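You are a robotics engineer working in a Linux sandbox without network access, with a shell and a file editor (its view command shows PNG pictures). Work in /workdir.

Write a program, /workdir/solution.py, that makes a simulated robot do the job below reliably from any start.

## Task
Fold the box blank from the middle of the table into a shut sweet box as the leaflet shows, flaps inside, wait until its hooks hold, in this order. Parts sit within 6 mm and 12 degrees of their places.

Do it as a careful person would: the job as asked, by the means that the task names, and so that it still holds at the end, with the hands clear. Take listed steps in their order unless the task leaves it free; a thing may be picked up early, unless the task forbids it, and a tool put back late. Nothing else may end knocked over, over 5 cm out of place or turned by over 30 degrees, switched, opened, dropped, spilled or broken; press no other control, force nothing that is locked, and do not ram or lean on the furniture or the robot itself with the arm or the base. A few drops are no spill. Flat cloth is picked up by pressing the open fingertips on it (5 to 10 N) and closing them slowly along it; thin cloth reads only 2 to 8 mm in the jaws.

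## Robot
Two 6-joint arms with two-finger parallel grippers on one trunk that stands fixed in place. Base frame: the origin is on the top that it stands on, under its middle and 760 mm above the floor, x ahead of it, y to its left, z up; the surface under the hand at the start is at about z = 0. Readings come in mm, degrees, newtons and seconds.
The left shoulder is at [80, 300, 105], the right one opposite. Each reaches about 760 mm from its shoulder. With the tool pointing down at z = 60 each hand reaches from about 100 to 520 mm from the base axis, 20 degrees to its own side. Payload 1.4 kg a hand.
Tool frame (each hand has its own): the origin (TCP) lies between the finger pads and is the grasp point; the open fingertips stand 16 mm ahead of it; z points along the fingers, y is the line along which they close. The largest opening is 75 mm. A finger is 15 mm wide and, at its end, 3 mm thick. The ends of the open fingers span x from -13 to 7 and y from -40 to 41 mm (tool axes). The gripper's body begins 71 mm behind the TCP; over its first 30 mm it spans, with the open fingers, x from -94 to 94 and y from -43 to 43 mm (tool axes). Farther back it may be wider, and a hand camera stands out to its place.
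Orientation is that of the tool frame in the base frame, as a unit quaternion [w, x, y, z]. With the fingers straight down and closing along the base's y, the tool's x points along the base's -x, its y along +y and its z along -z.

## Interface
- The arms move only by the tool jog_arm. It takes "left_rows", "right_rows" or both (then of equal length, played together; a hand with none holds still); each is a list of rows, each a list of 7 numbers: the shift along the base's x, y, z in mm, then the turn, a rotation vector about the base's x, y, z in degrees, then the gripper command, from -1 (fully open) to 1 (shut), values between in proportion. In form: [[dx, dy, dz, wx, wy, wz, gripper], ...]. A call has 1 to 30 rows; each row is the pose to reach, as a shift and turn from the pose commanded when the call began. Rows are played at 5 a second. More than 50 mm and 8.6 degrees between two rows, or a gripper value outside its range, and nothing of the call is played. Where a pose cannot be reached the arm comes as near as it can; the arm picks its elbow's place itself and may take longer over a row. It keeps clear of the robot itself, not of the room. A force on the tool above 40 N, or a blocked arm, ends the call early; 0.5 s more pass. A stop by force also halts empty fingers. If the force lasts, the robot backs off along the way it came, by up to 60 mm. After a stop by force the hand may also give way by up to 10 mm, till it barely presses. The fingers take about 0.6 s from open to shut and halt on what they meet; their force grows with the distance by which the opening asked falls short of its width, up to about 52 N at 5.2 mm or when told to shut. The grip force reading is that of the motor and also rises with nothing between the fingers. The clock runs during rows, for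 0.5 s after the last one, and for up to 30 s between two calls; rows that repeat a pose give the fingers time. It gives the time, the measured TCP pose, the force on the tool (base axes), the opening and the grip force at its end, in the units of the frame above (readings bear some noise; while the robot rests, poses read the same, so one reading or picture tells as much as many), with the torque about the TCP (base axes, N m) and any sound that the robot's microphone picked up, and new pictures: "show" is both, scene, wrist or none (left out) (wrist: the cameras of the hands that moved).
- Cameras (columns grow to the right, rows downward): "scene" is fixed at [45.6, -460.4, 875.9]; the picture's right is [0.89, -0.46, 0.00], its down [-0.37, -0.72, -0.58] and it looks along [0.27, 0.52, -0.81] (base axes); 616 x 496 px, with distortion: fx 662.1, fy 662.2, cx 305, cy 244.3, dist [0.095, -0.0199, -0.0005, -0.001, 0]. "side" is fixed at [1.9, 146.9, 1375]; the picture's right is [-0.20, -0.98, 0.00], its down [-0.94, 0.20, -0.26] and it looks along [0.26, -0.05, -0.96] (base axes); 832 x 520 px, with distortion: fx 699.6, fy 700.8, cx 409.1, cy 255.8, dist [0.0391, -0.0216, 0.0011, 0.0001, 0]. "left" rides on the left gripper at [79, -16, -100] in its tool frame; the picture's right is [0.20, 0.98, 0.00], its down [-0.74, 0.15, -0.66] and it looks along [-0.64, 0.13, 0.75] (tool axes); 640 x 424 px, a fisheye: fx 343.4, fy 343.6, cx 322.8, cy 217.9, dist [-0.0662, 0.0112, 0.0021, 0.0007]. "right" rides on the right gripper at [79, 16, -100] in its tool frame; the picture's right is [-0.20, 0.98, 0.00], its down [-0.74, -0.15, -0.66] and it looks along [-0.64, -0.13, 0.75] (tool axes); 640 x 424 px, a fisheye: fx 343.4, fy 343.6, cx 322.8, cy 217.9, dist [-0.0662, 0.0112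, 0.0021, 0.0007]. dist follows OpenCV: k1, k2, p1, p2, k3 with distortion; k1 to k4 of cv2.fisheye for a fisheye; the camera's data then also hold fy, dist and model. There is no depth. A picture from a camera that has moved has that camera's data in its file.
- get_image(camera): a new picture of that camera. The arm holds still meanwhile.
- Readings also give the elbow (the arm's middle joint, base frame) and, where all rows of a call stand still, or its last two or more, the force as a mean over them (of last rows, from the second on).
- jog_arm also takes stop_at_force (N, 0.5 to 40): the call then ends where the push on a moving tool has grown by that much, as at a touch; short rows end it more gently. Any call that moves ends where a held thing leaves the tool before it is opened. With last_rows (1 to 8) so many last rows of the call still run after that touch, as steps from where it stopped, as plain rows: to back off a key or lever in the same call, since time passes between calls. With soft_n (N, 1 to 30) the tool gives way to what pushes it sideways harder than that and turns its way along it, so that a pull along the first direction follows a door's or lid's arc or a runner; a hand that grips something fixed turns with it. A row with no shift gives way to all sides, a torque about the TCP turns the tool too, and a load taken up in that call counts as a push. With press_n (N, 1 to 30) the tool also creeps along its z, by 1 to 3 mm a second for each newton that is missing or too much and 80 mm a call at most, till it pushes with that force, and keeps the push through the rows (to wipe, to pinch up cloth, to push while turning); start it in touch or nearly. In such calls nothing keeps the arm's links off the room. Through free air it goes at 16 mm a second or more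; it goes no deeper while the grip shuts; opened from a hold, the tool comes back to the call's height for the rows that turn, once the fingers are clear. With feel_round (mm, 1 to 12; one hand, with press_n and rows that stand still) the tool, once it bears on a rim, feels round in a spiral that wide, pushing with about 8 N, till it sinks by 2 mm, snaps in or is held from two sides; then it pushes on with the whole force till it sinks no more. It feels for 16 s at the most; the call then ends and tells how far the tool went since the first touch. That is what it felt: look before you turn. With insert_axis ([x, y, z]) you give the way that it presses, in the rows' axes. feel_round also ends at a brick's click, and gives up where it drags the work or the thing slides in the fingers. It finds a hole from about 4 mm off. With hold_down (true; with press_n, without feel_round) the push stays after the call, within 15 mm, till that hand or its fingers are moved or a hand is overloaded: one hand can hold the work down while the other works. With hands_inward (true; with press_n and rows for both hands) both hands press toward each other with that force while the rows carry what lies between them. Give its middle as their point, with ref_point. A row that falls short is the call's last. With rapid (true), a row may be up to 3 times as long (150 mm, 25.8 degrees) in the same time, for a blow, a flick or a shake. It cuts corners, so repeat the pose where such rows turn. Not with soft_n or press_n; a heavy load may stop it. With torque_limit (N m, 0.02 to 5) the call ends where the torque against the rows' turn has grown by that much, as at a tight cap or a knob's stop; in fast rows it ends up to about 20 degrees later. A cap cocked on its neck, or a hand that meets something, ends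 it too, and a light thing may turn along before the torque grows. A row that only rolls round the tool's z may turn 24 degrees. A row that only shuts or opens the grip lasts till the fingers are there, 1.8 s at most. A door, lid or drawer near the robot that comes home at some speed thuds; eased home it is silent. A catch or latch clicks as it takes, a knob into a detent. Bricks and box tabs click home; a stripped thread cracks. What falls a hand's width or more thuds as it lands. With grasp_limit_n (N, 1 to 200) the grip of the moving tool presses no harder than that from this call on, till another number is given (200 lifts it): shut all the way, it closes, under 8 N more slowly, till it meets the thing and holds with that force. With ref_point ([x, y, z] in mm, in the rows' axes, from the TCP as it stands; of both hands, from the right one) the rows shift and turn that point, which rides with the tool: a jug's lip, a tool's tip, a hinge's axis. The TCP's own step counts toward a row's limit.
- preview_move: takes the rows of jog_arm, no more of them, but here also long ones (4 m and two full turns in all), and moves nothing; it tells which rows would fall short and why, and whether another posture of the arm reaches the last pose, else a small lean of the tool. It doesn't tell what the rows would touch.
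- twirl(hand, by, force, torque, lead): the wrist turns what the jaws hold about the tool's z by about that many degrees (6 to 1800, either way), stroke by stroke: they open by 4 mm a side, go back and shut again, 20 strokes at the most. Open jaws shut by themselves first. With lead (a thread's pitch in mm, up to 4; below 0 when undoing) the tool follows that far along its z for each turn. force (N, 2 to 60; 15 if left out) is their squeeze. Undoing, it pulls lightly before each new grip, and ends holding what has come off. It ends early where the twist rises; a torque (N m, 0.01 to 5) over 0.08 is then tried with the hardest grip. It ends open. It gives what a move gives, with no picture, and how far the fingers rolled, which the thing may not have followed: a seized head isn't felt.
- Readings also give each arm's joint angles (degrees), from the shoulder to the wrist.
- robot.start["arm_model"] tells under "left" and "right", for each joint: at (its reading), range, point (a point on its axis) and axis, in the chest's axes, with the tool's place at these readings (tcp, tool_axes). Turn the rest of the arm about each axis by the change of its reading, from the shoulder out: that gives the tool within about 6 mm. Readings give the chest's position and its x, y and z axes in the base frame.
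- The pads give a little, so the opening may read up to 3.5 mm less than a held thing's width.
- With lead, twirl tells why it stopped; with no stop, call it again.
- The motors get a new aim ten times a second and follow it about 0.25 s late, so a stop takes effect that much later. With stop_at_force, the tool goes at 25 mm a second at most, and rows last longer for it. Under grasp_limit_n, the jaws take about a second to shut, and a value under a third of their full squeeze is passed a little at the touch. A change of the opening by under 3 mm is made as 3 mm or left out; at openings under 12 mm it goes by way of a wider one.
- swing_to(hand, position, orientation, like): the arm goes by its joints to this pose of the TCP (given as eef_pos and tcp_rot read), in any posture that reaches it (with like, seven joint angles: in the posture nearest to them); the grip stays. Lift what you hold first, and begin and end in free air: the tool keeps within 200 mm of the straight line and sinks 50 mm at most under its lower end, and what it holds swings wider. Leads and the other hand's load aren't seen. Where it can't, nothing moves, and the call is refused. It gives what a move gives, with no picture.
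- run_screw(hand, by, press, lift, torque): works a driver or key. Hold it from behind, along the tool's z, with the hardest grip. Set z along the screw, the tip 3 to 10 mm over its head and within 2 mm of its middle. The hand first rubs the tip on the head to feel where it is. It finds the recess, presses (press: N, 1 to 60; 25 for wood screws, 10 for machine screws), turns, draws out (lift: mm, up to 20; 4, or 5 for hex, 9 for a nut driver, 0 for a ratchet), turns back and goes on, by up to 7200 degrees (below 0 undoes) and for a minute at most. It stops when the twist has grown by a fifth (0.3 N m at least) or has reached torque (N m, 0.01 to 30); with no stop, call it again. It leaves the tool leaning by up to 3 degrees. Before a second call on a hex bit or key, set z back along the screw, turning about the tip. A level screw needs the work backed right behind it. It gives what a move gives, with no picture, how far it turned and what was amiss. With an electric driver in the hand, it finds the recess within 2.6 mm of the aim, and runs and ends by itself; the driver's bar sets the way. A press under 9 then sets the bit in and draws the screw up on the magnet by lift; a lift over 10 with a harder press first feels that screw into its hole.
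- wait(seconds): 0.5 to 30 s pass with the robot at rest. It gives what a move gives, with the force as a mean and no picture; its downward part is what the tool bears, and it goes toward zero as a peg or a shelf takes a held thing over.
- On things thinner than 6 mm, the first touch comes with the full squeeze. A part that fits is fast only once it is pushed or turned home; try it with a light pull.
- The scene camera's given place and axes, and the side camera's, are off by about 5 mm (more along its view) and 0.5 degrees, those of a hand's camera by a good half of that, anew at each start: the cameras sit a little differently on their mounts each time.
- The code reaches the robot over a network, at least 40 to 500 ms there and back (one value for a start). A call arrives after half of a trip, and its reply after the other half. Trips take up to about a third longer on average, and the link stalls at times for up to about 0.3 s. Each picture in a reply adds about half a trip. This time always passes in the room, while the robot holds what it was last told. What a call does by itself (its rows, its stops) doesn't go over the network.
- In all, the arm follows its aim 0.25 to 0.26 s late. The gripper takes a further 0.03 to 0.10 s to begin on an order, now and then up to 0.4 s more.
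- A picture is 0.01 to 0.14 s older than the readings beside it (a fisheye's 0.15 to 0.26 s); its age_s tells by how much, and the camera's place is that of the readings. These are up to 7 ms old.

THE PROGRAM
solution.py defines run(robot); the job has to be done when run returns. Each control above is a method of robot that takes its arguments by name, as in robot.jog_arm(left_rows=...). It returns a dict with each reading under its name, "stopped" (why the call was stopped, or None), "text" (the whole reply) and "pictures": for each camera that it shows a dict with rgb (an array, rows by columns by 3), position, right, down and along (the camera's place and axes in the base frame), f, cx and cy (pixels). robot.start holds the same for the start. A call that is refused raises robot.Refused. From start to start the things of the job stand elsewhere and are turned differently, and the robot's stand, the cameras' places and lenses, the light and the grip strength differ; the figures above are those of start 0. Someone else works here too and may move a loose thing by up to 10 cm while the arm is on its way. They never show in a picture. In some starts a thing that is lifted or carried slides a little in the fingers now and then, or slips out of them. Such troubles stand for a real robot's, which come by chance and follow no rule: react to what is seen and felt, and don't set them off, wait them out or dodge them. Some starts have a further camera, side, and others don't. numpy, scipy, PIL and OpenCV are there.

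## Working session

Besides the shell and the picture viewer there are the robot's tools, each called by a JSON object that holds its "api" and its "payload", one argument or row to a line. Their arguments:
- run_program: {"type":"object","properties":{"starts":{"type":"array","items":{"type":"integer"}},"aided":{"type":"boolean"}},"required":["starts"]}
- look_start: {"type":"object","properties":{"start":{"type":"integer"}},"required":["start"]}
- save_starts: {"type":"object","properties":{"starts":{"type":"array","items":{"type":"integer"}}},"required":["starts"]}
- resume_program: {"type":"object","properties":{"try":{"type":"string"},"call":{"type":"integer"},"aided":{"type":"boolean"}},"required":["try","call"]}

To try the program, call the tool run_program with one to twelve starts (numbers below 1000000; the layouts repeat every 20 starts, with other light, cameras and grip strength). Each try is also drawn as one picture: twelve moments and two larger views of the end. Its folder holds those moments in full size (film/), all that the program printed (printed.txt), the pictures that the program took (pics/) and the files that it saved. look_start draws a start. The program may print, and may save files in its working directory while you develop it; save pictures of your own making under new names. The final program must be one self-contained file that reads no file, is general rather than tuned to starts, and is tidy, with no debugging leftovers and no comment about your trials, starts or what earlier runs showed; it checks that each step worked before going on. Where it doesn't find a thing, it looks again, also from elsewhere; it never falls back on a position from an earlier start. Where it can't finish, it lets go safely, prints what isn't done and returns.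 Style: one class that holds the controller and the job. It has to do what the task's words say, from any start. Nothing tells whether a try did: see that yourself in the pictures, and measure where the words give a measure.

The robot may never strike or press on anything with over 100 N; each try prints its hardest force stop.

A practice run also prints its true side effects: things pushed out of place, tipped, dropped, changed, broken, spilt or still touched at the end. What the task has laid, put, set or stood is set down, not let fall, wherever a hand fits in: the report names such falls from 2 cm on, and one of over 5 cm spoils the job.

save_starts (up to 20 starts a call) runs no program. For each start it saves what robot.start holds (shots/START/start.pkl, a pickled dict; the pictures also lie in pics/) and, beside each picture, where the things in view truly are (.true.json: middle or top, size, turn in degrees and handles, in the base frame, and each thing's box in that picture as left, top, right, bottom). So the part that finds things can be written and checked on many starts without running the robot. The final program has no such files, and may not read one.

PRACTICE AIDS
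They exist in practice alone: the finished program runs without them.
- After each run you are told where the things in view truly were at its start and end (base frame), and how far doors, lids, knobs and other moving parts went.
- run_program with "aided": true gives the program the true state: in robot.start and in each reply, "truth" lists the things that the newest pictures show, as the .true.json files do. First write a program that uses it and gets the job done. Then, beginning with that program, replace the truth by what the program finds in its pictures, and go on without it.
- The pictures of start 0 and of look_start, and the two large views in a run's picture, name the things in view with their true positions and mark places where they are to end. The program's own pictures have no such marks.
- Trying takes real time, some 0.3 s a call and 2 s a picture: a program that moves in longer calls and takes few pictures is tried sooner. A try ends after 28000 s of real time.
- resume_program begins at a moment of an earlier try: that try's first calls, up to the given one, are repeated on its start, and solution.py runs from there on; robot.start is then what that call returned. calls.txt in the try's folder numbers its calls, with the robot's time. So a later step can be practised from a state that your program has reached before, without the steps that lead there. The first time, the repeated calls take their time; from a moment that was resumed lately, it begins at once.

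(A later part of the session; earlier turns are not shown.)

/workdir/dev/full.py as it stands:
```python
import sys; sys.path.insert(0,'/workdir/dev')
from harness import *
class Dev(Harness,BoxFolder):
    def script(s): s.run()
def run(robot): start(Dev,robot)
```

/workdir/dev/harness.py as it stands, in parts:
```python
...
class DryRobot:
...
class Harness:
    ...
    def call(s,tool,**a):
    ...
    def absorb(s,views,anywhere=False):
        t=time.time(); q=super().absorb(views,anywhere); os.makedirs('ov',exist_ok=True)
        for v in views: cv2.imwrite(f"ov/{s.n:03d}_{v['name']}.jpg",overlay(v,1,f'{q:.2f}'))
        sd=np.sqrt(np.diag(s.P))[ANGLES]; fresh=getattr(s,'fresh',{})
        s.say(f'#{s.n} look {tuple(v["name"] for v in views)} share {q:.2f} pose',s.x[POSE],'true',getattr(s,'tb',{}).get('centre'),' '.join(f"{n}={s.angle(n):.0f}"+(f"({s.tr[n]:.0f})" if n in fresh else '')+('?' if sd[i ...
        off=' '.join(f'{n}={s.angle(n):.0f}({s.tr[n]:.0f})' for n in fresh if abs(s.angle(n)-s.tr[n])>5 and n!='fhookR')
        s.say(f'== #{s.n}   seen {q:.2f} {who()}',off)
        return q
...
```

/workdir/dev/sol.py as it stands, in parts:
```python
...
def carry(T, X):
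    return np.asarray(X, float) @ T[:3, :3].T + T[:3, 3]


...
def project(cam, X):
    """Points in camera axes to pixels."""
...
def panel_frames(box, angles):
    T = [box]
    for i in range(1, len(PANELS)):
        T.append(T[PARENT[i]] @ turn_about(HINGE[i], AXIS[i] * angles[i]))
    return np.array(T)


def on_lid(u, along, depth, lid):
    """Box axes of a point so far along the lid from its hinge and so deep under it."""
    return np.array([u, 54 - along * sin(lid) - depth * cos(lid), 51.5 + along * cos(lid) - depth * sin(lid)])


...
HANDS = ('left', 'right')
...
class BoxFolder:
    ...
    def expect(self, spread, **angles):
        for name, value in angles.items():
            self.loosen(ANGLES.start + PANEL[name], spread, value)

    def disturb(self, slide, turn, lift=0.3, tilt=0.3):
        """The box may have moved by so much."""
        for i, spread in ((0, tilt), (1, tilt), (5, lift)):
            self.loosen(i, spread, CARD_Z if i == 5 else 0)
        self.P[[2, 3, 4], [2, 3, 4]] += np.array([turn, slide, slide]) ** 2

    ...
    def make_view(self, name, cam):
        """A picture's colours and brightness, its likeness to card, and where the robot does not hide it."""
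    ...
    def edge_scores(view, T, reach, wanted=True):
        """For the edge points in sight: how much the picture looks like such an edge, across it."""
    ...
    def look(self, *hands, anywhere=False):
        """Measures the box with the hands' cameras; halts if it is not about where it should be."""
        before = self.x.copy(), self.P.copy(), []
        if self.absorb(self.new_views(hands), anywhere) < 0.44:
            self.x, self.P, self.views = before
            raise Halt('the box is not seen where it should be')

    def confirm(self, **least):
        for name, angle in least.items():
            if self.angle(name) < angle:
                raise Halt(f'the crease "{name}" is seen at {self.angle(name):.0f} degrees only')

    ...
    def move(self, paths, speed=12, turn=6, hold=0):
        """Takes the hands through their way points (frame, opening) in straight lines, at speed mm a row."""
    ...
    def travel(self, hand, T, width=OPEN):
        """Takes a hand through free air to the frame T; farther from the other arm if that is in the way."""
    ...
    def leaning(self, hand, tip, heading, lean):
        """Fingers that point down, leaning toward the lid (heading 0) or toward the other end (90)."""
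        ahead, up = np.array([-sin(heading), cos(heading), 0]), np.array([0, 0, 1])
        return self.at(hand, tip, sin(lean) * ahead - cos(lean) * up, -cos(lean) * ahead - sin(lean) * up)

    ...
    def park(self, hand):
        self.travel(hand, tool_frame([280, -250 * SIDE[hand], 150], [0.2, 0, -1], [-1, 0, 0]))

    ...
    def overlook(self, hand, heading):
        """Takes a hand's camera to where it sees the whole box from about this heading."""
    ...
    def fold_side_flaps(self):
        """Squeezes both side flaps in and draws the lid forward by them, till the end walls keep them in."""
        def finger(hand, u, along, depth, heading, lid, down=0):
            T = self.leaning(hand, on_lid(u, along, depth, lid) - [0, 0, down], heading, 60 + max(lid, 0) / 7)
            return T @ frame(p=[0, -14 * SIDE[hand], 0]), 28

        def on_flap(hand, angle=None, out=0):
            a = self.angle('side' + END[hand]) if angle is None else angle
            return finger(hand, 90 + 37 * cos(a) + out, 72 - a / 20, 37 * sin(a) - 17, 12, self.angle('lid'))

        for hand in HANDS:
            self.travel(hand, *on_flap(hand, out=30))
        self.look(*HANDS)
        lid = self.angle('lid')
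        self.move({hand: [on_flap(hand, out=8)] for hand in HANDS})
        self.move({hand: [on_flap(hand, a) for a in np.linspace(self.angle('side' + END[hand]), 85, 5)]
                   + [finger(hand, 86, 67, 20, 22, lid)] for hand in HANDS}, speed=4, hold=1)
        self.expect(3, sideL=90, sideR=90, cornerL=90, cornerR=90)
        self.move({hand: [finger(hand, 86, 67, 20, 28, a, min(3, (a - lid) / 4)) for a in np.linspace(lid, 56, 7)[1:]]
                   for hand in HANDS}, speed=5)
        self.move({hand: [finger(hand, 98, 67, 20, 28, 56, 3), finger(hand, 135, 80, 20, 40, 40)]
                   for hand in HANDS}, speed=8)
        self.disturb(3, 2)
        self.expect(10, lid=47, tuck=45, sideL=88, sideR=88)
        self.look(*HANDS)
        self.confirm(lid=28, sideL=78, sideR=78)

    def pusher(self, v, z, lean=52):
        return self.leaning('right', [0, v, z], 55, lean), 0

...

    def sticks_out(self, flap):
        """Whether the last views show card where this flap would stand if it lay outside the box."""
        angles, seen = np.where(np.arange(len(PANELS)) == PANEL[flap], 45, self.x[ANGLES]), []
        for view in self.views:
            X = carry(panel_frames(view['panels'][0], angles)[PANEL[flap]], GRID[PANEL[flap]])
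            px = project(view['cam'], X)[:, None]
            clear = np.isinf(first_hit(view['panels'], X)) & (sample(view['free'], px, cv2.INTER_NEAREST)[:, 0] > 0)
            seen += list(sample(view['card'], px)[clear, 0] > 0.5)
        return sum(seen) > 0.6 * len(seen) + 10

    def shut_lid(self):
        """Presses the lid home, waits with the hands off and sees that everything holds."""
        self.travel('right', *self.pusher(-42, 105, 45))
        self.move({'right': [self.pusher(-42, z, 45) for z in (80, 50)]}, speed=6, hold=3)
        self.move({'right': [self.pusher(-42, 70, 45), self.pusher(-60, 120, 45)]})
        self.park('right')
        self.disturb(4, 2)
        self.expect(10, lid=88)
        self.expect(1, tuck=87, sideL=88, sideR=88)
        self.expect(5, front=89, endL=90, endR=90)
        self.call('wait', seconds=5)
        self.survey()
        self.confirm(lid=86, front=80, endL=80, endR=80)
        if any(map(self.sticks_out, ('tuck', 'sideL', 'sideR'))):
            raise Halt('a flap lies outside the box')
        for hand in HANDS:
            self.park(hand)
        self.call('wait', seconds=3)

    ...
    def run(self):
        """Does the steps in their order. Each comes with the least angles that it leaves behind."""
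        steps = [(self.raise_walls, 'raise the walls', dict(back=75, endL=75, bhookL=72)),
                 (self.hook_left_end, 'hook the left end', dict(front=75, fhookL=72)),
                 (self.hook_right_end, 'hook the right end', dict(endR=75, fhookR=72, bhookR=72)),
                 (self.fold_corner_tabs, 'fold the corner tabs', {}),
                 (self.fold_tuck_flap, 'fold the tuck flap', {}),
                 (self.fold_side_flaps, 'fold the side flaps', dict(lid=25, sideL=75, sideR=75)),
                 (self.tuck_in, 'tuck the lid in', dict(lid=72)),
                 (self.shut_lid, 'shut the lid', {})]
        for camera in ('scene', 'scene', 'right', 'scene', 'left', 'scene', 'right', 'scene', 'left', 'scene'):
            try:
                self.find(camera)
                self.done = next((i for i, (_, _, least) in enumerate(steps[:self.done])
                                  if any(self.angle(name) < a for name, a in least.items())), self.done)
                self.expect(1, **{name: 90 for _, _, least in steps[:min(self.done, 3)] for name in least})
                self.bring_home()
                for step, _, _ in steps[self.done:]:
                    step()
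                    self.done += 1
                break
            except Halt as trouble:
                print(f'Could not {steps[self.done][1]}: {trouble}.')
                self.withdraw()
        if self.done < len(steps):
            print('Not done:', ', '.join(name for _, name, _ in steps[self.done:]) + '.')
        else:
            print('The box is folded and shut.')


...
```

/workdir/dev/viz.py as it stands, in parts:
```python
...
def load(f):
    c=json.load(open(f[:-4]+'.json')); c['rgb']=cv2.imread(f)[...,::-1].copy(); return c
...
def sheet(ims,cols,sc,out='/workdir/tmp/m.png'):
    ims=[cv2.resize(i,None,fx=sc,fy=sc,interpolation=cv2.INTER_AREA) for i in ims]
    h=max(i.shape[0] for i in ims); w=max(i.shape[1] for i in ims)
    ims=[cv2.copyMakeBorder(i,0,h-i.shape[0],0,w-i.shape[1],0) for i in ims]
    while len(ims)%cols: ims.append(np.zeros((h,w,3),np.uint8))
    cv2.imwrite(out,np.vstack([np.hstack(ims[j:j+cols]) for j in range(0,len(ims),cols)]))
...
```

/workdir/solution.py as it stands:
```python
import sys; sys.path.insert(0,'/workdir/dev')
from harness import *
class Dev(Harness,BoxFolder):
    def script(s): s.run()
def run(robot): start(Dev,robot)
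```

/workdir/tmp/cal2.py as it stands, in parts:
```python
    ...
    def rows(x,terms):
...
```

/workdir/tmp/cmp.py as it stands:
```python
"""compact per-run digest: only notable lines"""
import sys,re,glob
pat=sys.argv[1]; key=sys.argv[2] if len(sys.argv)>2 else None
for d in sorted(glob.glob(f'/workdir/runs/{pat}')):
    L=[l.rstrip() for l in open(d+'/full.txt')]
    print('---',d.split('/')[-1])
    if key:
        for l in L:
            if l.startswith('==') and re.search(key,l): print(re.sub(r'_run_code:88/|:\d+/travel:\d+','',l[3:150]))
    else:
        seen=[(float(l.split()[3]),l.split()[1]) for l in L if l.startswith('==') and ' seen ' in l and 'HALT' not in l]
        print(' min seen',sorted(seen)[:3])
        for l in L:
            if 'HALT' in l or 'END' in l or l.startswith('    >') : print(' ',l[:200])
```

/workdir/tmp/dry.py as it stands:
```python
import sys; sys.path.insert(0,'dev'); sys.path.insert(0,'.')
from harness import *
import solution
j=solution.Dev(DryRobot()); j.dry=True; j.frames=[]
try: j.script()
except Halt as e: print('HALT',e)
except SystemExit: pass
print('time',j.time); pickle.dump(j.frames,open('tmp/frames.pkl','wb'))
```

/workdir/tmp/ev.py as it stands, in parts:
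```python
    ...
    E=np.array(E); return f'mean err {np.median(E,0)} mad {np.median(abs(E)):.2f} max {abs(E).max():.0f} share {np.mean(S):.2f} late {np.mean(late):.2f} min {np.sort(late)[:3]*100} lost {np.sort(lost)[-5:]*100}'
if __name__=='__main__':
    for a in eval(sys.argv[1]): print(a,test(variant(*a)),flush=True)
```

View /workdir/tmp/m.png

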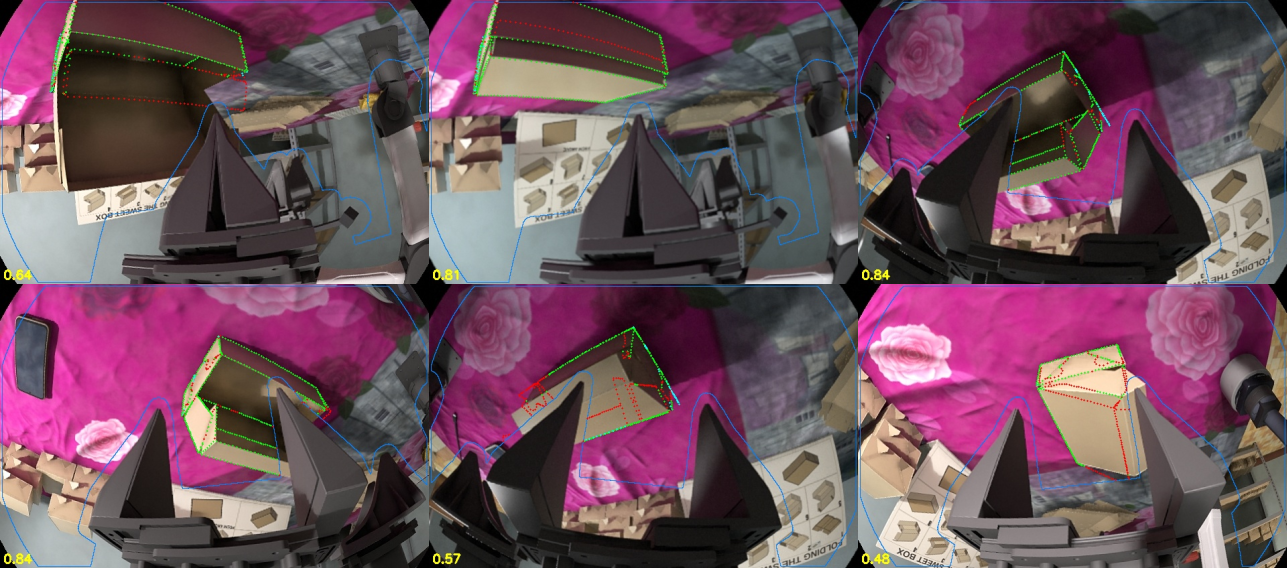

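```bash
cd /workdir && python - <<'E'
s=open('dev/sol.py').read()
a=s.index("    def pusher(self"); b=s.index("    def sticks_out")
new='''    def pusher(self, radius, angle, lean=52):
        """The shut right hand with its tip so far from the lid's hinge, where the lid would be at this angle."""
        return self.leaning('right', on_lid(0, radius, 0, angle), 55, lean), 0

    def measure_lid(self, **expected):
        self.disturb(4, 2)
        self.expect(1, sideL=88, sideR=88)
        self.expect(20, **expected)
        self.travel('right', *self.pusher(165, 63, 45))
        self.overlook('left', 85)
        self.look(*HANDS)

    def lower_lid(self):
        """Strokes the lid forward by its upper edge, and toward its hinge, so that the box does not tip."""
        start = min(self.angle('lid'), 58) - 14
        self.travel('right', *self.pusher(140, start))
        self.move({'right': [self.pusher(*point) for point in np.linspace([103, start], [94, 55], 6)]}, speed=6)
        self.move({'right': [self.pusher(97, 46), self.pusher(140, 46)]})
        self.measure_lid(lid=60, tuck=self.angle('tuck'))
        self.confirm(lid=52)

    def tuck_in(self):
        """Pushes the tuck flap in behind the front wall, while the left hand keeps the box from sliding."""
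        def backstop(v, z):
            return self.leaning('left', [25, v, z], 96, 15), 0

        pusher, angle = self.pusher, self.angle('lid') + self.angle('tuck') / 9
        self.travel('left', *backstop(92, 70))
        self.move({'left': [backstop(88, 8), backstop(72, 8)]})
        self.travel('right', *pusher(145, angle - 3))
        self.move({'right': [pusher(122, angle)]}, speed=6)
        self.move({'right': [pusher(radius, angle + 2) for radius in (114, 106, 96)],
                   'left': [backstop(v, 8) for v in (66, 63, 58)]}, speed=4, hold=1)
        self.move({'right': [pusher(96, a) for a in np.linspace(angle + 2, 87, 3)[1:]]}, speed=4, hold=1)
        self.move({'right': [pusher(116, 87), pusher(130, 82)], 'left': [backstop(70, 8), backstop(85, 12)]}, speed=8)
        self.move({'left': [backstop(92, 70)]})
        self.measure_lid(lid=78, tuck=85)
        self.confirm(lid=73, tuck=80)

'''
s=s[:a]+new+s[b:]
s=s.replace("""        self.travel('right', *self.pusher(-42, 105, 45))
        self.move({'right': [self.pusher(-42, z, 45) for z in (80, 50)]}, speed=6, hold=3)
        self.move({'right': [self.pusher(-42, 70, 45), self.pusher(-60, 120, 45)]})
""","""        self.travel('right', *self.pusher(110, 61, 45))
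        self.move({'right': [self.pusher(100, 74, 45), self.pusher(96, 91, 45)]}, speed=6, hold=3)
        self.move({'right': [self.pusher(98, 79, 45), self.pusher(133, 59, 45)]})
""")
s=s.replace("self.confirm(lid=28, sideL=78, sideR=78)","self.confirm(lid=20, sideL=78, sideR=78)")
s=s.replace("self.expect(10, lid=47, tuck=45, sideL=88, sideR=88)","self.expect(10, tuck=45, sideL=88, sideR=88)\n        self.expect(15, lid=38)")
s=s.replace("""dict(lid=25, sideL=75, sideR=75)),
                 (self.tuck_in, 'tuck the lid in', dict(lid=72)),""","""dict(lid=20, sideL=75, sideR=75)),
                 (self.lower_lid, 'lower the lid', dict(lid=52)),
                 (self.tuck_in, 'tuck the lid in', dict(lid=73, tuck=80)),""")
open('dev/sol.py','w').write(s)
E
cp dev/full.py solution.py; python tmp/dry.py 2>&1 | grep -n "carry\|lower_lid\|measure_lid\|tuck_in\|shut_lid\|HALT\|time"
```

```text
91:90 lower_lid:1106/travel:713 r rows 11 margin 16 
92:91 lower_lid:1107 r rows 17 margin 37 r.f/tuck=-5 r.rack/tuck=-5 r.f/lid=-1 r.rack/cornerR=8
93:92 lower_lid:1108 r rows 6 margin 39 r.f/tuck=-4 r.rack/tuck=-0 r.f/lid=7
94:93 measure_lid:1099/travel:713 r rows 2 margin 45 
96:95 tuck_in:1118/travel:713 l rows 6 margin 8 
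97:96 tuck_in:1119 l rows 8 margin 24 l.rack/lid=5 l.rack/back=5 l.f/lid=5 l.f/back=5 l.f/table=6
98:97 tuck_in:1120/travel:713 r rows 1 margin 37 l.rack/lid=5 l.rack/back=5 l.f/lid=5 l.f/back=5 l.f/table=6
99:98 tuck_in:1121 r rows 5 margin 34 r.f/tuck=0 l.rack/lid=5 l.rack/back=5 l.f/lid=5 l.f/back=5 l.f/table=6
100:99 tuck_in:1122 rl rows 9 margin 33 l.f/back=-5 l.f/lid=-5 r.f/tuck=-2 r.f/lid=-1 l.rack/lid=-1 l.rack/back=3 l.f/table=6
101:100 tuck_in:1124 r rows 10 margin 26 r.rack/tuck=-7 l.f/back=-5 l.f/lid=-5 r.f/tuck=-5 l.rack/lid=-1 r.f/lid=-0 r.rack/cornerR=-0
102:101 tuck_in:1125 rl rows 6 margin 25 r.rack/tuck=-8 r.f/tuck=-5 l.f/back=-4 l.f/lid=-4 r.rack/cornerR=0 l.rack/lid=1 r.f/front=1
103:102 tuck_in:1126 l rows 5 margin 22 r.f/tuck=7 r.rack/tuck=10 r.rack/cornerR=11
104:103 measure_lid:1099/travel:713 r rows 2 margin 36 
106:105 shut_lid:1142/travel:713 r rows 2 margin 43 
107:106 shut_lid:1143 r rows 10 margin 33 r.f/tuck=-2 r.f/lid=-2 r.f/front=1 r.rack/tuck=5 r.rack/lid=6
108:107 shut_lid:1144 r rows 7 margin 35 r.f/tuck=-2 r.f/lid=-2 r.f/front=6
117:time 332.7000000000006
```

```bash
cd /workdir && cat > dev/data.py <<'E'
import sys; sys.path.insert(0,'/workdir/dev')
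from harness import *
STEPS='raise_walls hook_left_end hook_right_end fold_corner_tabs fold_tuck_flap fold_side_flaps lower_lid tuck_in'.split()
class Dev(Harness,BoxFolder):
    once=True
    def script(s): s.run()
    def dump(s,tag):
        out=[]
        def grab(names):
            s.call('wait',seconds=.5)
            for n in names:
                cam=s.call('get_image',camera=n)['pictures'][n]
                out.append((n,cam,{k:v for k,v in s.now.items() if k!='pictures'}))
        for h in HANDS: s.park(h)
        grab(['scene'])
        for heading in (40,85):
            for h in HANDS: s.overlook(h,heading)
            grab(HANDS)
        pickle.dump(dict(views=out,x=s.x,P=s.P,tr=s.tr,tb=s.tb,done=s.done+1,model=s.model),open(f'dump_{tag}.pkl','wb'))
def wrap(n):
    def f(s):
        getattr(BoxFolder,n)(s)
        if n!='raise_walls' or 1: s.dump(n)
    return f
for n in STEPS: setattr(Dev,n,wrap(n))
def run(robot): start(Dev,robot)
E
cp dev/data.py solution.py
```

```text
(no output)
```

{"api": "run_program", "payload": {
  "starts": [114,218,108,217],
  "aided": true
}}

```text
start 114: the program ran to its end; ended at 549 s after 337 calls; force stops 0; side effects: none; picture: runs/043_start114/film.png
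truly, at the start (base frame, mm): box blank middle [340.0, -10.0, 1.0], turned -81.0 degrees; far lid corner tab middle [409.0, 224.0, 14.0], turned to 16.0 degrees (shut 90.0, open 0.0); far front hook tab middle [476.0, 342.0, 26.0], turned to 20.0 degrees (shut 90.0, open 0.0); mobile phone middle [361.0, -378.0, 5.0], turned -93.0 degrees; front wall middle [392.0, 408.0, 20.0], turned to 13.0 degrees (shut 90.0, open 0.0); far front hook tab middle [405.0, 400.0, 12.0], turned to -0.0 degrees (shut 90.0, open 0.0); near lid corner tab middle [384.0, 395.0, 2.0], turned to 0.0 degrees (shut 90.0, open 0.0); near lid corner tab middle [393.0, 399.0, 3.0], turned to 0.0 degrees (shut 90.0, open 0.0); near lid corner tab middle [350.0, 392.0, 1.0], turned to 0.0 degrees (shut 90.0, open 0.0); near lid corner tab middle [387.0, 410.0, 4.0], turned to 0.0 degrees (shut 90.0, open 0.0); tuck flap middle [306.0, 210.0, 9.0], turned to 34.0 degrees (shut 90.0, open 0.0); far lid side flap middle [417.0, 161.0, 11.0], turned to 33.9 degrees (shut 90.0, open 0.0); far end wall middle [528.0, 396.0, 25.0], turned to 22.0 degrees (shut 90.0, open 0.0); front wall middle [372.0, 462.0, 14.0], turned to -0.0 degrees (shut 90.0, open 0.0); box blank middle [442.0, 468.0, 16.0], turned -130.0 degrees; lid middle [316.0, 145.0, 1.0], turned to 1.0 degrees (shut 90.0, open 0.0)
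truly, at the end (base frame, mm): box blank middle [268.0, -1.0, 1.0], turned 178.0 degrees; near lid corner tab middle [213.0, 88.0, 72.0], turned to 85.5 degrees (shut 90.0, open 0.0); far lid corner tab middle [205.0, -94.0, 74.0], turned to 58.8 degrees (shut 90.0, open 0.0); near lid side flap middle [270.0, 86.0, 55.0], turned to 88.5 degrees (shut 90.0, open 0.0); far lid side flap middle [262.0, -89.0, 55.0], turned to 88.5 degrees (shut 90.0, open 0.0); near end wall middle [272.0, 88.0, 25.0], turned to 89.7 degrees (shut 90.0, open 0.0); near front hook tab middle [236.0, 91.0, 24.0], turned to 88.8 degrees (shut 90.0, open 0.0); far end wall middle [265.0, -91.0, 25.0], turned to 89.7 degrees (shut 90.0, open 0.0); far back hook tab middle [301.0, -94.0, 24.0], turned to 88.8 degrees (shut 90.0, open 0.0); near back hook tab middle [309.0, 88.0, 24.0], turned to 88.8 degrees (shut 90.0, open 0.0); far front hook tab middle [228.0, -91.0, 24.0], turned to 88.9 degrees (shut 90.0, open 0.0); mobile phone middle [361.0, -378.0, 5.0], turned -93.0 degrees; near lid corner tab middle [350.0, 392.0, 1.0], turned to 0.0 degrees (shut 90.0, open 0.0); charging plug middle [158.0, -387.0, 4.0], turned -154.0 degrees; near lid corner tab middle [384.0, 395.0, 2.0], turned to 0.0 degrees (shut 90.0, open 0.0); front wall middle [392.0, 408.0, 20.0], turned to 13.0 degrees (shut 90.0, open 0.0)
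truly, parts that move: far lid corner tab turns from 90 (shut) to 0 (open) degrees: 16 at the start, 15.1 to 115.3 on the way, 58.8 at the end; far front hook tab turns from 90 (shut) to 0 (open) degrees: 20 at the start, 20 to 20 on the way, 20 at the end; front wall turns from 90 (shut) to 0 (open) degrees: 13 at the start, 13 to 13 on the way, 13 at the end; far front hook tab turns from 90 (shut) to 0 (open) degrees: -0 at the start, -0 to -0 on the way, -0 at the end; near lid corner tab turns from 90 (shut) to 0 (open) degrees: 0 at the start, 0 to 0 on the way, 0 at the end; near lid corner tab turns from 90 (shut) to 0 (open) degrees: 0 at the start, 0 to 0 on the way, 0 at the end; near lid corner tab turns from 90 (shut) to 0 (open) degrees: 0 at the start, 0 to 0 on the way, 0 at the end; near lid corner tab turns from 90 (shut) to 0 (open) degrees: 0 at the start, 0 to 0 on the way, 0 at the end
The box is folded and shut.

start 218: the program ran to its end; ended at 705 s after 336 calls; force stops 0; side effects: none; picture: runs/043_start218/film.png
truly, at the start (base frame, mm): box blank middle [290.0, -10.0, 1.0], turned -81.0 degrees; far front hook tab middle [426.0, 342.0, 26.0], turned to 20.0 degrees (shut 90.0, open 0.0); far lid corner tab middle [359.0, 224.0, 14.0], turned to 16.0 degrees (shut 90.0, open 0.0); far front hook tab middle [355.0, 400.0, 12.0], turned to -0.0 degrees (shut 90.0, open 0.0); far end wall middle [478.0, 396.0, 25.0], turned to 22.0 degrees (shut 90.0, open 0.0); front wall middle [342.0, 408.0, 20.0], turned to 13.0 degrees (shut 90.0, open 0.0); near lid corner tab middle [343.0, 399.0, 3.0], turned to 0.0 degrees (shut 90.0, open 0.0); mobile phone middle [311.0, -378.0, 5.0], turned -93.0 degrees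; near lid corner tab middle [334.0, 395.0, 2.0], turned to 0.0 degrees (shut 90.0, open 0.0); near lid corner tab middle [337.0, 410.0, 4.0], turned to 0.0 degrees (shut 90.0, open 0.0); far lid side flap middle [367.0, 161.0, 11.0], turned to 33.9 degrees (shut 90.0, open 0.0); near lid corner tab middle [300.0, 392.0, 1.0], turned to 0.0 degrees (shut 90.0, open 0.0); box blank middle [392.0, 468.0, 16.0], turned -130.0 degrees; tuck flap middle [256.0, 210.0, 9.0], turned to 34.0 degrees (shut 90.0, open 0.0); near lid side flap middle [603.0, -261.0, 139.0], turned to 88.7 degrees (shut 90.0, open 0.0); front wall middle [322.0, 462.0, 14.0], turned to -0.0 degrees (shut 90.0, open 0.0)
truly, at the end (base frame, mm): box blank middle [280.0, -14.0, 1.0], turned 178.0 degrees; far lid side flap middle [278.0, -102.0, 30.0], turned to 88.6 degrees (shut 90.0, open 0.0); far end wall middle [277.0, -103.0, 25.0], turned to 89.7 degrees (shut 90.0, open 0.0); far front hook tab middle [240.0, -104.0, 24.0], turned to 88.9 degrees (shut 90.0, open 0.0); far lid corner tab middle [243.0, -99.0, 28.0], turned to 89.0 degrees (shut 90.0, open 0.0); far back hook tab middle [313.0, -106.0, 23.0], turned to 88.7 degrees (shut 90.0, open 0.0); mobile phone middle [311.0, -378.0, 5.0], turned -93.0 degrees; near lid side flap middle [285.0, 73.0, 30.0], turned to 88.6 degrees (shut 90.0, open 0.0); near lid corner tab middle [300.0, 392.0, 1.0], turned to 0.0 degrees (shut 90.0, open 0.0); near end wall middle [284.0, 75.0, 25.0], turned to 89.6 degrees (shut 90.0, open 0.0); near front hook tab middle [247.0, 78.0, 24.0], turned to 88.7 degrees (shut 90.0, open 0.0); near lid corner tab middle [250.0, 73.0, 28.0], turned to 89.0 degrees (shut 90.0, open 0.0); far front hook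 tab middle [426.0, 342.0, 26.0], turned to 20.0 degrees (shut 90.0, open 0.0); near back hook tab middle [320.0, 75.0, 23.0], turned to 88.5 degrees (shut 90.0, open 0.0); front wall middle [342.0, 408.0, 20.0], turned to 13.0 degrees (shut 90.0, open 0.0); near lid corner tab middle [334.0, 395.0, 2.0], turned to 0.0 degrees (shut 90.0, open 0.0)
truly, parts that move: far front hook tab turns from 90 (shut) to 0 (open) degrees: 20 at the start, 20 to 20 on the way, 20 at the end; far lid corner tab turns from 90 (shut) to 0 (open) degrees: 16 at the start, 14.9 to 115.6 on the way, 89 at the end; far front hook tab turns from 90 (shut) to 0 (open) degrees: -0 at the start, -0 to -0 on the way, -0 at the end; far end wall turns from 90 (shut) to 0 (open) degrees: 22 at the start, 22 to 89.9 on the way, 89.7 at the end; front wall turns from 90 (shut) to 0 (open) degrees: 13 at the start, 13 to 13 on the way, 13 at the end; near lid corner tab turns from 90 (shut) to 0 (open) degrees: 0 at the start, 0 to 0 on the way, 0 at the end; near lid corner tab turns from 90 (shut) to 0 (open) degrees: 0 at the start, 0 to 0 on the way, 0 at the end; near lid corner tab turns from 90 (shut) to 0 (open) degrees: 0 at the start, 0 to 0 on the way, 0 at the end
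The box is folded and shut.

start 108: the program ran to its end; ended at 598 s after 336 calls; force stops 0; side effects: none; picture: runs/043_start108/film.png
truly, at the start (base frame, mm): box blank middle [290.0, -110.0, 1.0], turned -81.0 degrees; far front hook tab middle [426.0, 242.0, 26.0], turned to 20.0 degrees (shut 90.0, open 0.0); front wall middle [342.0, 308.0, 20.0], turned to 13.0 degrees (shut 90.0, open 0.0); far front hook tab middle [355.0, 300.0, 12.0], turned to -0.0 degrees (shut 90.0, open 0.0); far end wall middle [478.0, 296.0, 25.0], turned to 22.0 degrees (shut 90.0, open 0.0); box blank middle [392.0, 368.0, 16.0], turned -130.0 degrees; near lid corner tab middle [343.0, 299.0, 3.0], turned to 0.0 degrees (shut 90.0, open 0.0); near lid corner tab middle [337.0, 310.0, 4.0], turned to 0.0 degrees (shut 90.0, open 0.0); near lid corner tab middle [334.0, 295.0, 2.0], turned to 0.0 degrees (shut 90.0, open 0.0); front wall middle [322.0, 362.0, 14.0], turned to -0.0 degrees (shut 90.0, open 0.0); near lid corner tab middle [300.0, 292.0, 1.0], turned to 0.0 degrees (shut 90.0, open 0.0); box blank middle [377.0, 419.0, 15.0], turned -134.0 degrees; far back hook tab middle [523.0, 358.0, 23.0], turned to 22.0 degrees (shut 90.0, open 0.0); far front hook tab middle [406.0, -159.0, 20.0], turned to 10.0 degrees (shut 90.0, open 0.0); back wall middle [443.0, 428.0, 17.0], turned to -0.7 degrees (shut 90.0, open 0.0); far lid side flap middle [558.0, -211.0, 137.0], turned to 88.7 degrees (shut 90.0, open 0.0)
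truly, at the end (base frame, mm): box blank middle [285.0, -10.0, 1.0], turned -179.0 degrees; front wall middle [342.0, 308.0, 20.0], turned to 13.0 degrees (shut 90.0, open 0.0); near lid corner tab middle [300.0, 292.0, 1.0], turned to 0.0 degrees (shut 90.0, open 0.0); far front hook tab middle [355.0, 300.0, 12.0], turned to -0.0 degrees (shut 90.0, open 0.0); near lid corner tab middle [334.0, 295.0, 2.0], turned to 0.0 degrees (shut 90.0, open 0.0); near lid corner tab middle [343.0, 299.0, 3.0], turned to 0.0 degrees (shut 90.0, open 0.0); near lid corner tab middle [337.0, 310.0, 4.0], turned to 0.0 degrees (shut 90.0, open 0.0); near front hook tab middle [264.0, 378.0, 30.0], turned to 36.0 degrees (shut 90.0, open 0.0); front wall middle [322.0, 362.0, 14.0], turned to -0.0 degrees (shut 90.0, open 0.0); front wall middle [283.0, 381.0, 12.0], turned to -0.1 degrees (shut 90.0, open 0.0); far front hook tab middle [426.0, 242.0, 26.0], turned to 20.0 degrees (shut 90.0, open 0.0); far lid side flap middle [288.0, -97.0, 30.0], turned to 88.6 degrees (shut 90.0, open 0.0); far end wall middle [286.0, -99.0, 25.0], turned to 89.7 degrees (shut 90.0, open 0.0); tuck flap middle [271.0, 378.0, 2.0], turned to 0.0 degrees (shut 90.0, open 0.0); far front hook tab middle [250.0, -101.0, 24.0], turned to 88.9 degrees (shut 90.0, open 0.0); far lid corner tab middle [252.0, -96.0, 28.0], turned to 89.0 degrees (shut 90.0, open 0.0)
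truly, parts that move: far front hook tab turns from 90 (shut) to 0 (open) degrees: 20 at the start, 20 to 20 on the way, 20 at the end; front wall turns from 90 (shut) to 0 (open) degrees: 13 at the start, 13 to 13 on the way, 13 at the end; far front hook tab turns from 90 (shut) to 0 (open) degrees: -0 at the start, -0 to -0 on the way, -0 at the end; far end wall turns from 90 (shut) to 0 (open) degrees: 22 at the start, 22 to 90.2 on the way, 89.7 at the end; near lid corner tab turns from 90 (shut) to 0 (open) degrees: 0 at the start, 0 to 0 on the way, 0 at the end; near lid corner tab turns from 90 (shut) to 0 (open) degrees: 0 at the start, 0 to 0 on the way, 0 at the end; near lid corner tab turns from 90 (shut) to 0 (open) degrees: 0 at the start, 0 to 0 on the way, 0 at the end; front wall turns from 90 (shut) to 0 (open) degrees: -0 at the start, -0 to -0 on the way, -0 at the end
The box is folded and shut.

start 217: the program ran to its end; ended at 576 s after 336 calls; force stops 0; side effects: none; picture: runs/043_start217/film.png
truly, at the start (base frame, mm): box blank middle [290.0, -10.0, 1.0], turned -81.0 degrees; far front hook tab middle [426.0, 342.0, 26.0], turned to 20.0 degrees (shut 90.0, open 0.0); far lid corner tab middle [359.0, 224.0, 14.0], turned to 16.0 degrees (shut 90.0, open 0.0); far front hook tab middle [355.0, 400.0, 12.0], turned to -0.0 degrees (shut 90.0, open 0.0); far end wall middle [478.0, 396.0, 25.0], turned to 22.0 degrees (shut 90.0, open 0.0); front wall middle [342.0, 408.0, 20.0], turned to 13.0 degrees (shut 90.0, open 0.0); near lid corner tab middle [343.0, 399.0, 3.0], turned to 0.0 degrees (shut 90.0, open 0.0); near lid corner tab middle [334.0, 395.0, 2.0], turned to 0.0 degrees (shut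 90.0, open 0.0); near lid corner tab middle [337.0, 410.0, 4.0], turned to 0.0 degrees (shut 90.0, open 0.0); far lid side flap middle [367.0, 161.0, 11.0], turned to 33.9 degrees (shut 90.0, open 0.0); mobile phone middle [311.0, -378.0, 5.0], turned -93.0 degrees; near lid corner tab middle [300.0, 392.0, 1.0], turned to 0.0 degrees (shut 90.0, open 0.0); tuck flap middle [256.0, 210.0, 9.0], turned to 34.0 degrees (shut 90.0, open 0.0); box blank middle [392.0, 468.0, 16.0], turned -130.0 degrees; front wall middle [322.0, 462.0, 14.0], turned to -0.0 degrees (shut 90.0, open 0.0); near lid side flap middle [603.0, -261.0, 139.0], turned to 88.7 degrees (shut 90.0, open 0.0)
truly, at the end (base frame, mm): box blank middle [299.0, -11.0, 1.0], turned 179.0 degrees; mobile phone middle [311.0, -378.0, 5.0], turned -93.0 degrees; far lid side flap middle [300.0, -98.0, 30.0], turned to 88.6 degrees (shut 90.0, open 0.0); far end wall middle [299.0, -100.0, 25.0], turned to 89.7 degrees (shut 90.0, open 0.0); far front hook tab middle [262.0, -101.0, 24.0], turned to 88.9 degrees (shut 90.0, open 0.0); far lid corner tab middle [265.0, -96.0, 27.0], turned to 89.0 degrees (shut 90.0, open 0.0); far back hook tab middle [335.0, -102.0, 23.0], turned to 88.7 degrees (shut 90.0, open 0.0); far front hook tab middle [426.0, 342.0, 26.0], turned to 20.0 degrees (shut 90.0, open 0.0); near lid side flap middle [302.0, 77.0, 30.0], turned to 88.6 degrees (shut 90.0, open 0.0); near end wall middle [300.0, 79.0, 25.0], turned to 89.6 degrees (shut 90.0, open 0.0); near front hook tab middle [264.0, 81.0, 24.0], turned to 88.7 degrees (shut 90.0, open 0.0); near lid corner tab middle [266.0, 76.0, 27.0], turned to 89.0 degrees (shut 90.0, open 0.0); near lid corner tab middle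 [300.0, 392.0, 1.0], turned to 0.0 degrees (shut 90.0, open 0.0); near back hook tab middle [337.0, 80.0, 23.0], turned to 88.5 degrees (shut 90.0, open 0.0); front wall middle [342.0, 408.0, 20.0], turned to 13.0 degrees (shut 90.0, open 0.0); near lid corner tab middle [334.0, 395.0, 2.0], turned to 0.0 degrees (shut 90.0, open 0.0)
truly, parts that move: far front hook tab turns from 90 (shut) to 0 (open) degrees: 20 at the start, 20 to 20 on the way, 20 at the end; far lid corner tab turns from 90 (shut) to 0 (open) degrees: 16 at the start, 15.1 to 115.6 on the way, 89 at the end; far front hook tab turns from 90 (shut) to 0 (open) degrees: -0 at the start, -0 to -0 on the way, -0 at the end; far end wall turns from 90 (shut) to 0 (open) degrees: 22 at the start, 22 to 90.8 on the way, 89.7 at the end; front wall turns from 90 (shut) to 0 (open) degrees: 13 at the start, 13 to 13 on the way, 13 at the end; near lid corner tab turns from 90 (shut) to 0 (open) degrees: 0 at the start, 0 to 0 on the way, 0 at the end; near lid corner tab turns from 90 (shut) to 0 (open) degrees: 0 at the start, 0 to 0 on the way, 0 at the end; near lid corner tab turns from 90 (shut) to 0 (open) degrees: 0 at the start, 0 to 0 on the way, 0 at the end
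The box is folded and shut.
```

```bash
cd /workdir && python tmp/cmp.py '043*' 'side_flaps|lower_lid|tuck_in|measure_lid|HALT|END' | grep -v "travel$" | cut -c1-150 | grep "=.*=\|HALT\|---\|seen"
```

```text
--- 043_start108
#248   seen 0.79 f:22/fold_side_flaps:1075
#249 t=446 f:22/fold_side_flaps:1077 286 -9 1 y-90 t0 fhookR=20
#250 t=450 f:22/fold_side_flaps:1078 287 -10 1 y-90 t0 sideL=98 sideR=98 cornerR=99 cornerL=98
#251 t=455 f:22/fold_side_flaps:1081 286 -10 1 y-89 t0 sideL=95 sideR=96 cornerR=96 cornerL=96 fhookR=89 lid=38
#252 t=457 f:22/fold_side_flaps:1083 285 -10 1 y-89 t0 cornerR=88 cornerL=88 sideL=88 sideR=88
#255   seen 0.66 f:22/fold_side_flaps:1088
#271 t=486 f:22/lower_lid:1107 285 -9 1 y-89 t0 lid=58
#277   seen 0.83 lower_lid:1109/measure_lid:1101
#292 t=516 tuck_in 285 -9 1 y-89 t0 fhookR=20
#296 t=526 f:22/tuck_in:1122 284 -10 2 y-90 t1 tuck=102 lid=62
#297 t=528 f:22/tuck_in:1124 286 -9 1 y-90 t0 lid=78
#298 t=530 f:22/tuck_in:1125 285 -10 1 y-89 t0 tuck=95
#304   seen 0.86 tuck_in:1127/measure_lid:1101 tuck=101(95)
END fhookR=89 cornerL=89 sideL=89 tuck=85 lid=93 bhookL=88 back=90 front=89 cornerR=89 sideR=89 endR=90 endL=90 fhookL=89 bhookR=89
--- 043_start114
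#249   seen 0.82 f:22/fold_side_flaps:1075
#251 t=411 f:22/fold_side_flaps:1078 275 -10 1 y-93 t0 sideL=100 sideR=102 cornerR=103 cornerL=101
#252 t=415 f:22/fold_side_flaps:1081 274 -11 1 y-92 t0 sideL=88 sideR=88 cornerR=95 cornerL=90 lid=29
#253 t=418 f:22/fold_side_flaps:1083 274 -11 1 y-92 t0 cornerR=88 cornerL=88 tuck=44
#256   seen 0.56 f:22/fold_side_flaps:1088 lid=22(29)
#272 t=446 f:22/lower_lid:1107 273 -12 1 y-92 t0 lid=58
#278   seen 0.66 lower_lid:1109/measure_lid:1101 tuck=-5(44)
#298 t=485 f:22/tuck_in:1124 263 -11 1 y-92 t0 lid=67 tuck=30
#300 t=489 f:22/tuck_in:1126 258 -10 22 y-92 t24 tuck=27
#301 t=490 measure_lid 263 -10 1 y-92 t0 tuck=31
#305   seen 0.71 tuck_in:1127/measure_lid:1101 tuck=100(31) lid=77(66)
END cornerR=59 tuck=26 sideR=88 lid=68 cornerL=86 sideL=88 bhookL=89 back=90 endL=90 bhookR=89 front=89 fhookR=89 fhookL=89 endR=90
--- 043_start217
#248   seen 0.72 f:22/fold_side_flaps:1075
#250 t=434 f:22/fold_side_flaps:1078 297 -8 1 y-91 t0 sideL=100 sideR=101 cornerR=102 cornerL=100
#251 t=439 f:22/fold_side_flaps:1081 297 -9 1 y-91 t0 sideR=88 sideL=88 cornerR=91 cornerL=90 lid=31
#252 t=441 f:22/fold_side_flaps:1083 297 -9 1 y-91 t0 cornerR=88 cornerL=88
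#255   seen 0.65 f:22/fold_side_flaps:1088
#271 t=470 f:22/lower_lid:1107 297 -9 1 y-91 t0 lid=58
#277   seen 0.80 lower_lid:1109/measure_lid:1101
#296 t=507 f:22/tuck_in:1122 300 -9 1 y-91 t0 tuck=102 lid=60
#297 t=510 f:22/tuck_in:1124 300 -9 1 y-91 t0 lid=80
#298 t=512 f:22/tuck_in:1125 299 -11 1 y-91 t0 tuck=94
#304   seen 0.69 tuck_in:1127/measure_lid:1101 tuck=116(94)
END cornerR=89 sideR=89 tuck=84 cornerL=89 sideL=89 lid=93 bhookL=88 back=90 bhookR=89 endL=90 fhookL=89 front=89 fhookR=89 endR=90
--- 043_start218
#248   seen 0.76 f:22/fold_side_flaps:1075
#250 t=527 f:22/fold_side_flaps:1078 281 -12 1 y-92 t0 sideL=100 sideR=98 cornerR=99 cornerL=101
#251 t=532 f:22/fold_side_flaps:1081 280 -13 1 y-92 t0 sideR=95 sideL=92 cornerL=92 lid=34
#252 t=534 f:22/fold_side_flaps:1083 280 -13 1 y-92 t0 cornerR=88 cornerL=88 sideL=88 sideR=88 lid=32
#255   seen 0.62 f:22/fold_side_flaps:1088
#271 t=572 f:22/lower_lid:1107 280 -13 1 y-92 t0 lid=57
#277   seen 0.79 lower_lid:1109/measure_lid:1101
#296 t=620 f:22/tuck_in:1122 280 -13 1 y-93 t1 tuck=102 lid=61
#297 t=623 f:22/tuck_in:1124 281 -13 1 y-92 t0 lid=82
#298 t=625 f:22/tuck_in:1125 280 -14 1 y-92 t0 tuck=94
#304   seen 0.73 tuck_in:1127/measure_lid:1101 tuck=102(94)
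END cornerR=89 sideR=89 tuck=85 cornerL=89 sideL=89 lid=93 bhookL=88 back=90 endL=90 bhookR=89 fhookL=89 front=89 fhookR=89 endR=90
```

```bash
cd /workdir; python - <<'E'
import sys; sys.path.insert(0,'dev')
from viz import *
fs=sorted(glob.glob('runs/043_start114/ov/278*')+glob.glob('runs/043_start114/ov/305*')+glob.glob('runs/043_start114/ov/33*'))[:6]
print(fs)
sheet([cv2.imread(f) for f in fs],3,.67)
E
```

```text
['runs/043_start114/ov/278_left.jpg', 'runs/043_start114/ov/278_right.jpg', 'runs/043_start114/ov/305_left.jpg', 'runs/043_start114/ov/305_right.jpg', 'runs/043_start114/ov/334_left.jpg', 'runs/043_start114/ov/334_right.jpg']
```

View /workdir/tmp/m.png

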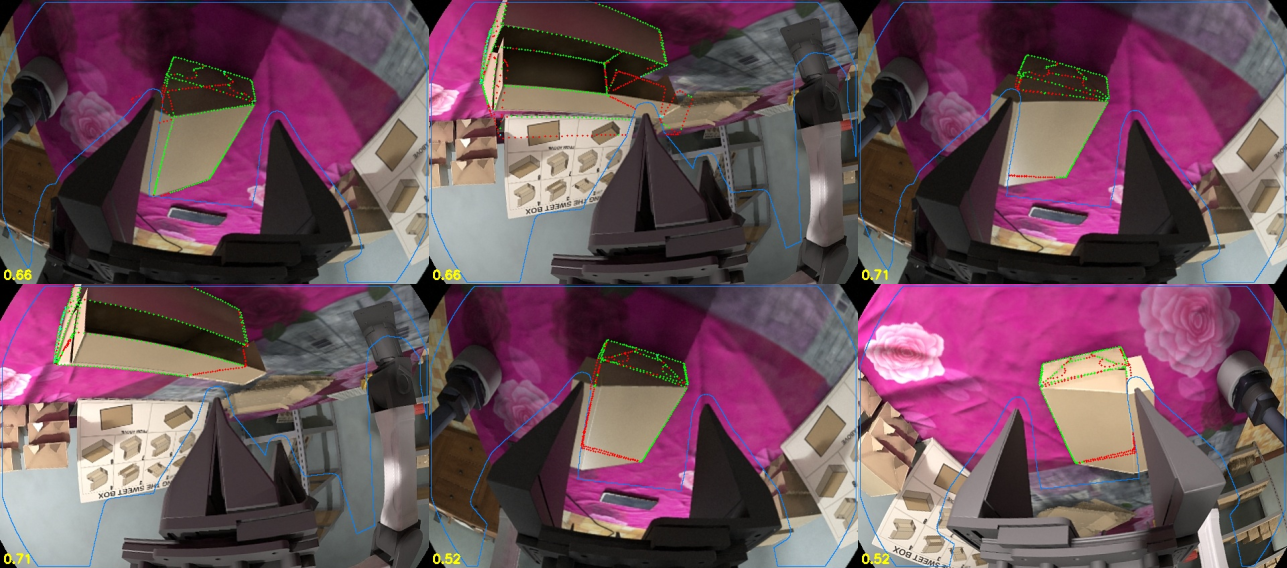

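```bash
cd /workdir && cat > tmp/b1.py <<'E'
import sys; sys.path.insert(0,'dev')
from harness import *
RIMS=[np.vstack([np.linspace([*a,0],[*b,0],2+int(np.linalg.norm(b-a)/25))[:-1] for a,b in zip(P,np.roll(P,-1,0))]) for P in OUTLINE]
def sil(view,T):
    mask=np.zeros(view['card'].shape,np.uint8)
    for F,rim in zip(T,RIMS): cv2.fillPoly(mask,[project(view['cam'],carry(F,rim)).round().astype(np.int32)],1)
    return mask
def loaddump(f,cls=BoxFolder):
    d=pickle.load(open(f,'rb')); j=cls(DryRobot()); j.model=d['model']; j.x=d['x'].copy(); j.P=d['P'].copy(); j.prior=1
    A=np.array([0]+[d['tr'][n] for n in list(PANELS)[1:]],float)
    if d['done']>=3: A[PANEL['fhookR']]=89
    if abs(A[PANEL['fhookR']]-20)<.01: A[PANEL['fhookR']]=j.angle('fhookR')
    views=[]
    for n,cam,now in d['views']: j.now=now; views.append(j.make_view(n,cam))
    return j,views,A,d
if __name__=='__main__':
    out=[]
    for f in sorted(glob.glob('runs/043_*/dump_*.pkl')):
        j,views,A,d=loaddump(f)
        j.expect(1,**dict(zip(list(PANELS)[1:],A[1:]))); j.disturb(4,2)
        q=j.absorb(views[1:])
        prof={}
        t=time.time()
        for i,n in enumerate(PANELS):
            if not i or A[i]>85 and n in 'front back endR endL fhookR fhookL bhookR bhookL' and d['done']>3: continue
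            tr=np.arange(-24,115,3.)+A[i]%3; rows=[]
            for a in tr:
                B=j.x[ANGLES].copy(); B[i]=a; r=[]
                for v in views[1:]:
                    T=panel_frames(v['panels'][0],B); m=j.edge_scores(v,T,2); S=sil(v,T)>0
                    e=((np.clip(m['score'].max(1),0,2)-.8)*np.minimum(m['scale'],1)*np.where(m['outline'],1,.5*m['inner']))
                    ev=(np.clip(3*v['card']-1.3,-1,1)*v['free'])[S]
                    k=EDGE_PANEL[m['k']]
                    r.append([e[k==i].sum(),e[CARRIED_BY[k,i]].sum(),e.sum(),np.maximum(ev,0).sum(),np.minimum(ev,0).sum()])
                rows.append(r)
            prof[n]=(tr,A[i],np.array(rows))
        print(f[5:],f'{q:.2f}',f'{time.time()-t:.0f}s',flush=True); out.append((f,prof))
    pickle.dump(out,open('tmp/b1.pkl','wb'))
E
time python tmp/b1.py | awk '{printf "%s %s %s; ", $1,$2,$3}' | sed 's/043_start//g; s/dump_//g; s/.pkl//g'
```

```text
108/fold_corner_tabs 0.83 6s; 108/fold_side_flaps 0.81 6s; 108/fold_tuck_flap 0.83 6s; 108/hook_left_end 0.83 14s; 108/hook_right_end 0.82 13s; 108/lower_lid 0.82 5s; 108/raise_walls 0.86 17s; 108/tuck_in 0.81 5s; 114/fold_corner_tabs 0.82 6s; 114/fold_side_flaps 0.81 6s; 114/fold_tuck_flap 0.82 6s; 114/hook_left_end 0.80 15s; 114/hook_right_end 0.79 15s; 114/lower_lid 0.80 6s; 114/raise_walls 0.82 13s; 114/tuck_in 0.81 5s; 217/fold_corner_tabs 0.74 6s; 217/fold_side_flaps 0.68 6s; 217/fold_tuck_flap 0.72 6s; 217/hook_left_end 0.72 15s; 217/hook_right_end 0.73 14s; 217/lower_lid 0.75 6s; 217/raise_walls 0.81 14s; 217/tuck_in 0.61 6s; 218/fold_corner_tabs 0.77 6s; 218/fold_side_flaps 0.76 6s; 218/fold_tuck_flap 0.77 6s; 218/hook_left_end 0.77 13s; 218/hook_right_end 0.78 13s; 218/lower_lid 0.76 6s; 218/raise_walls 0.82 14s; 218/tuck_in 0.73 6s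; 
real	4m57.053s
user	5m8.413s
sys	0m0.164s
```

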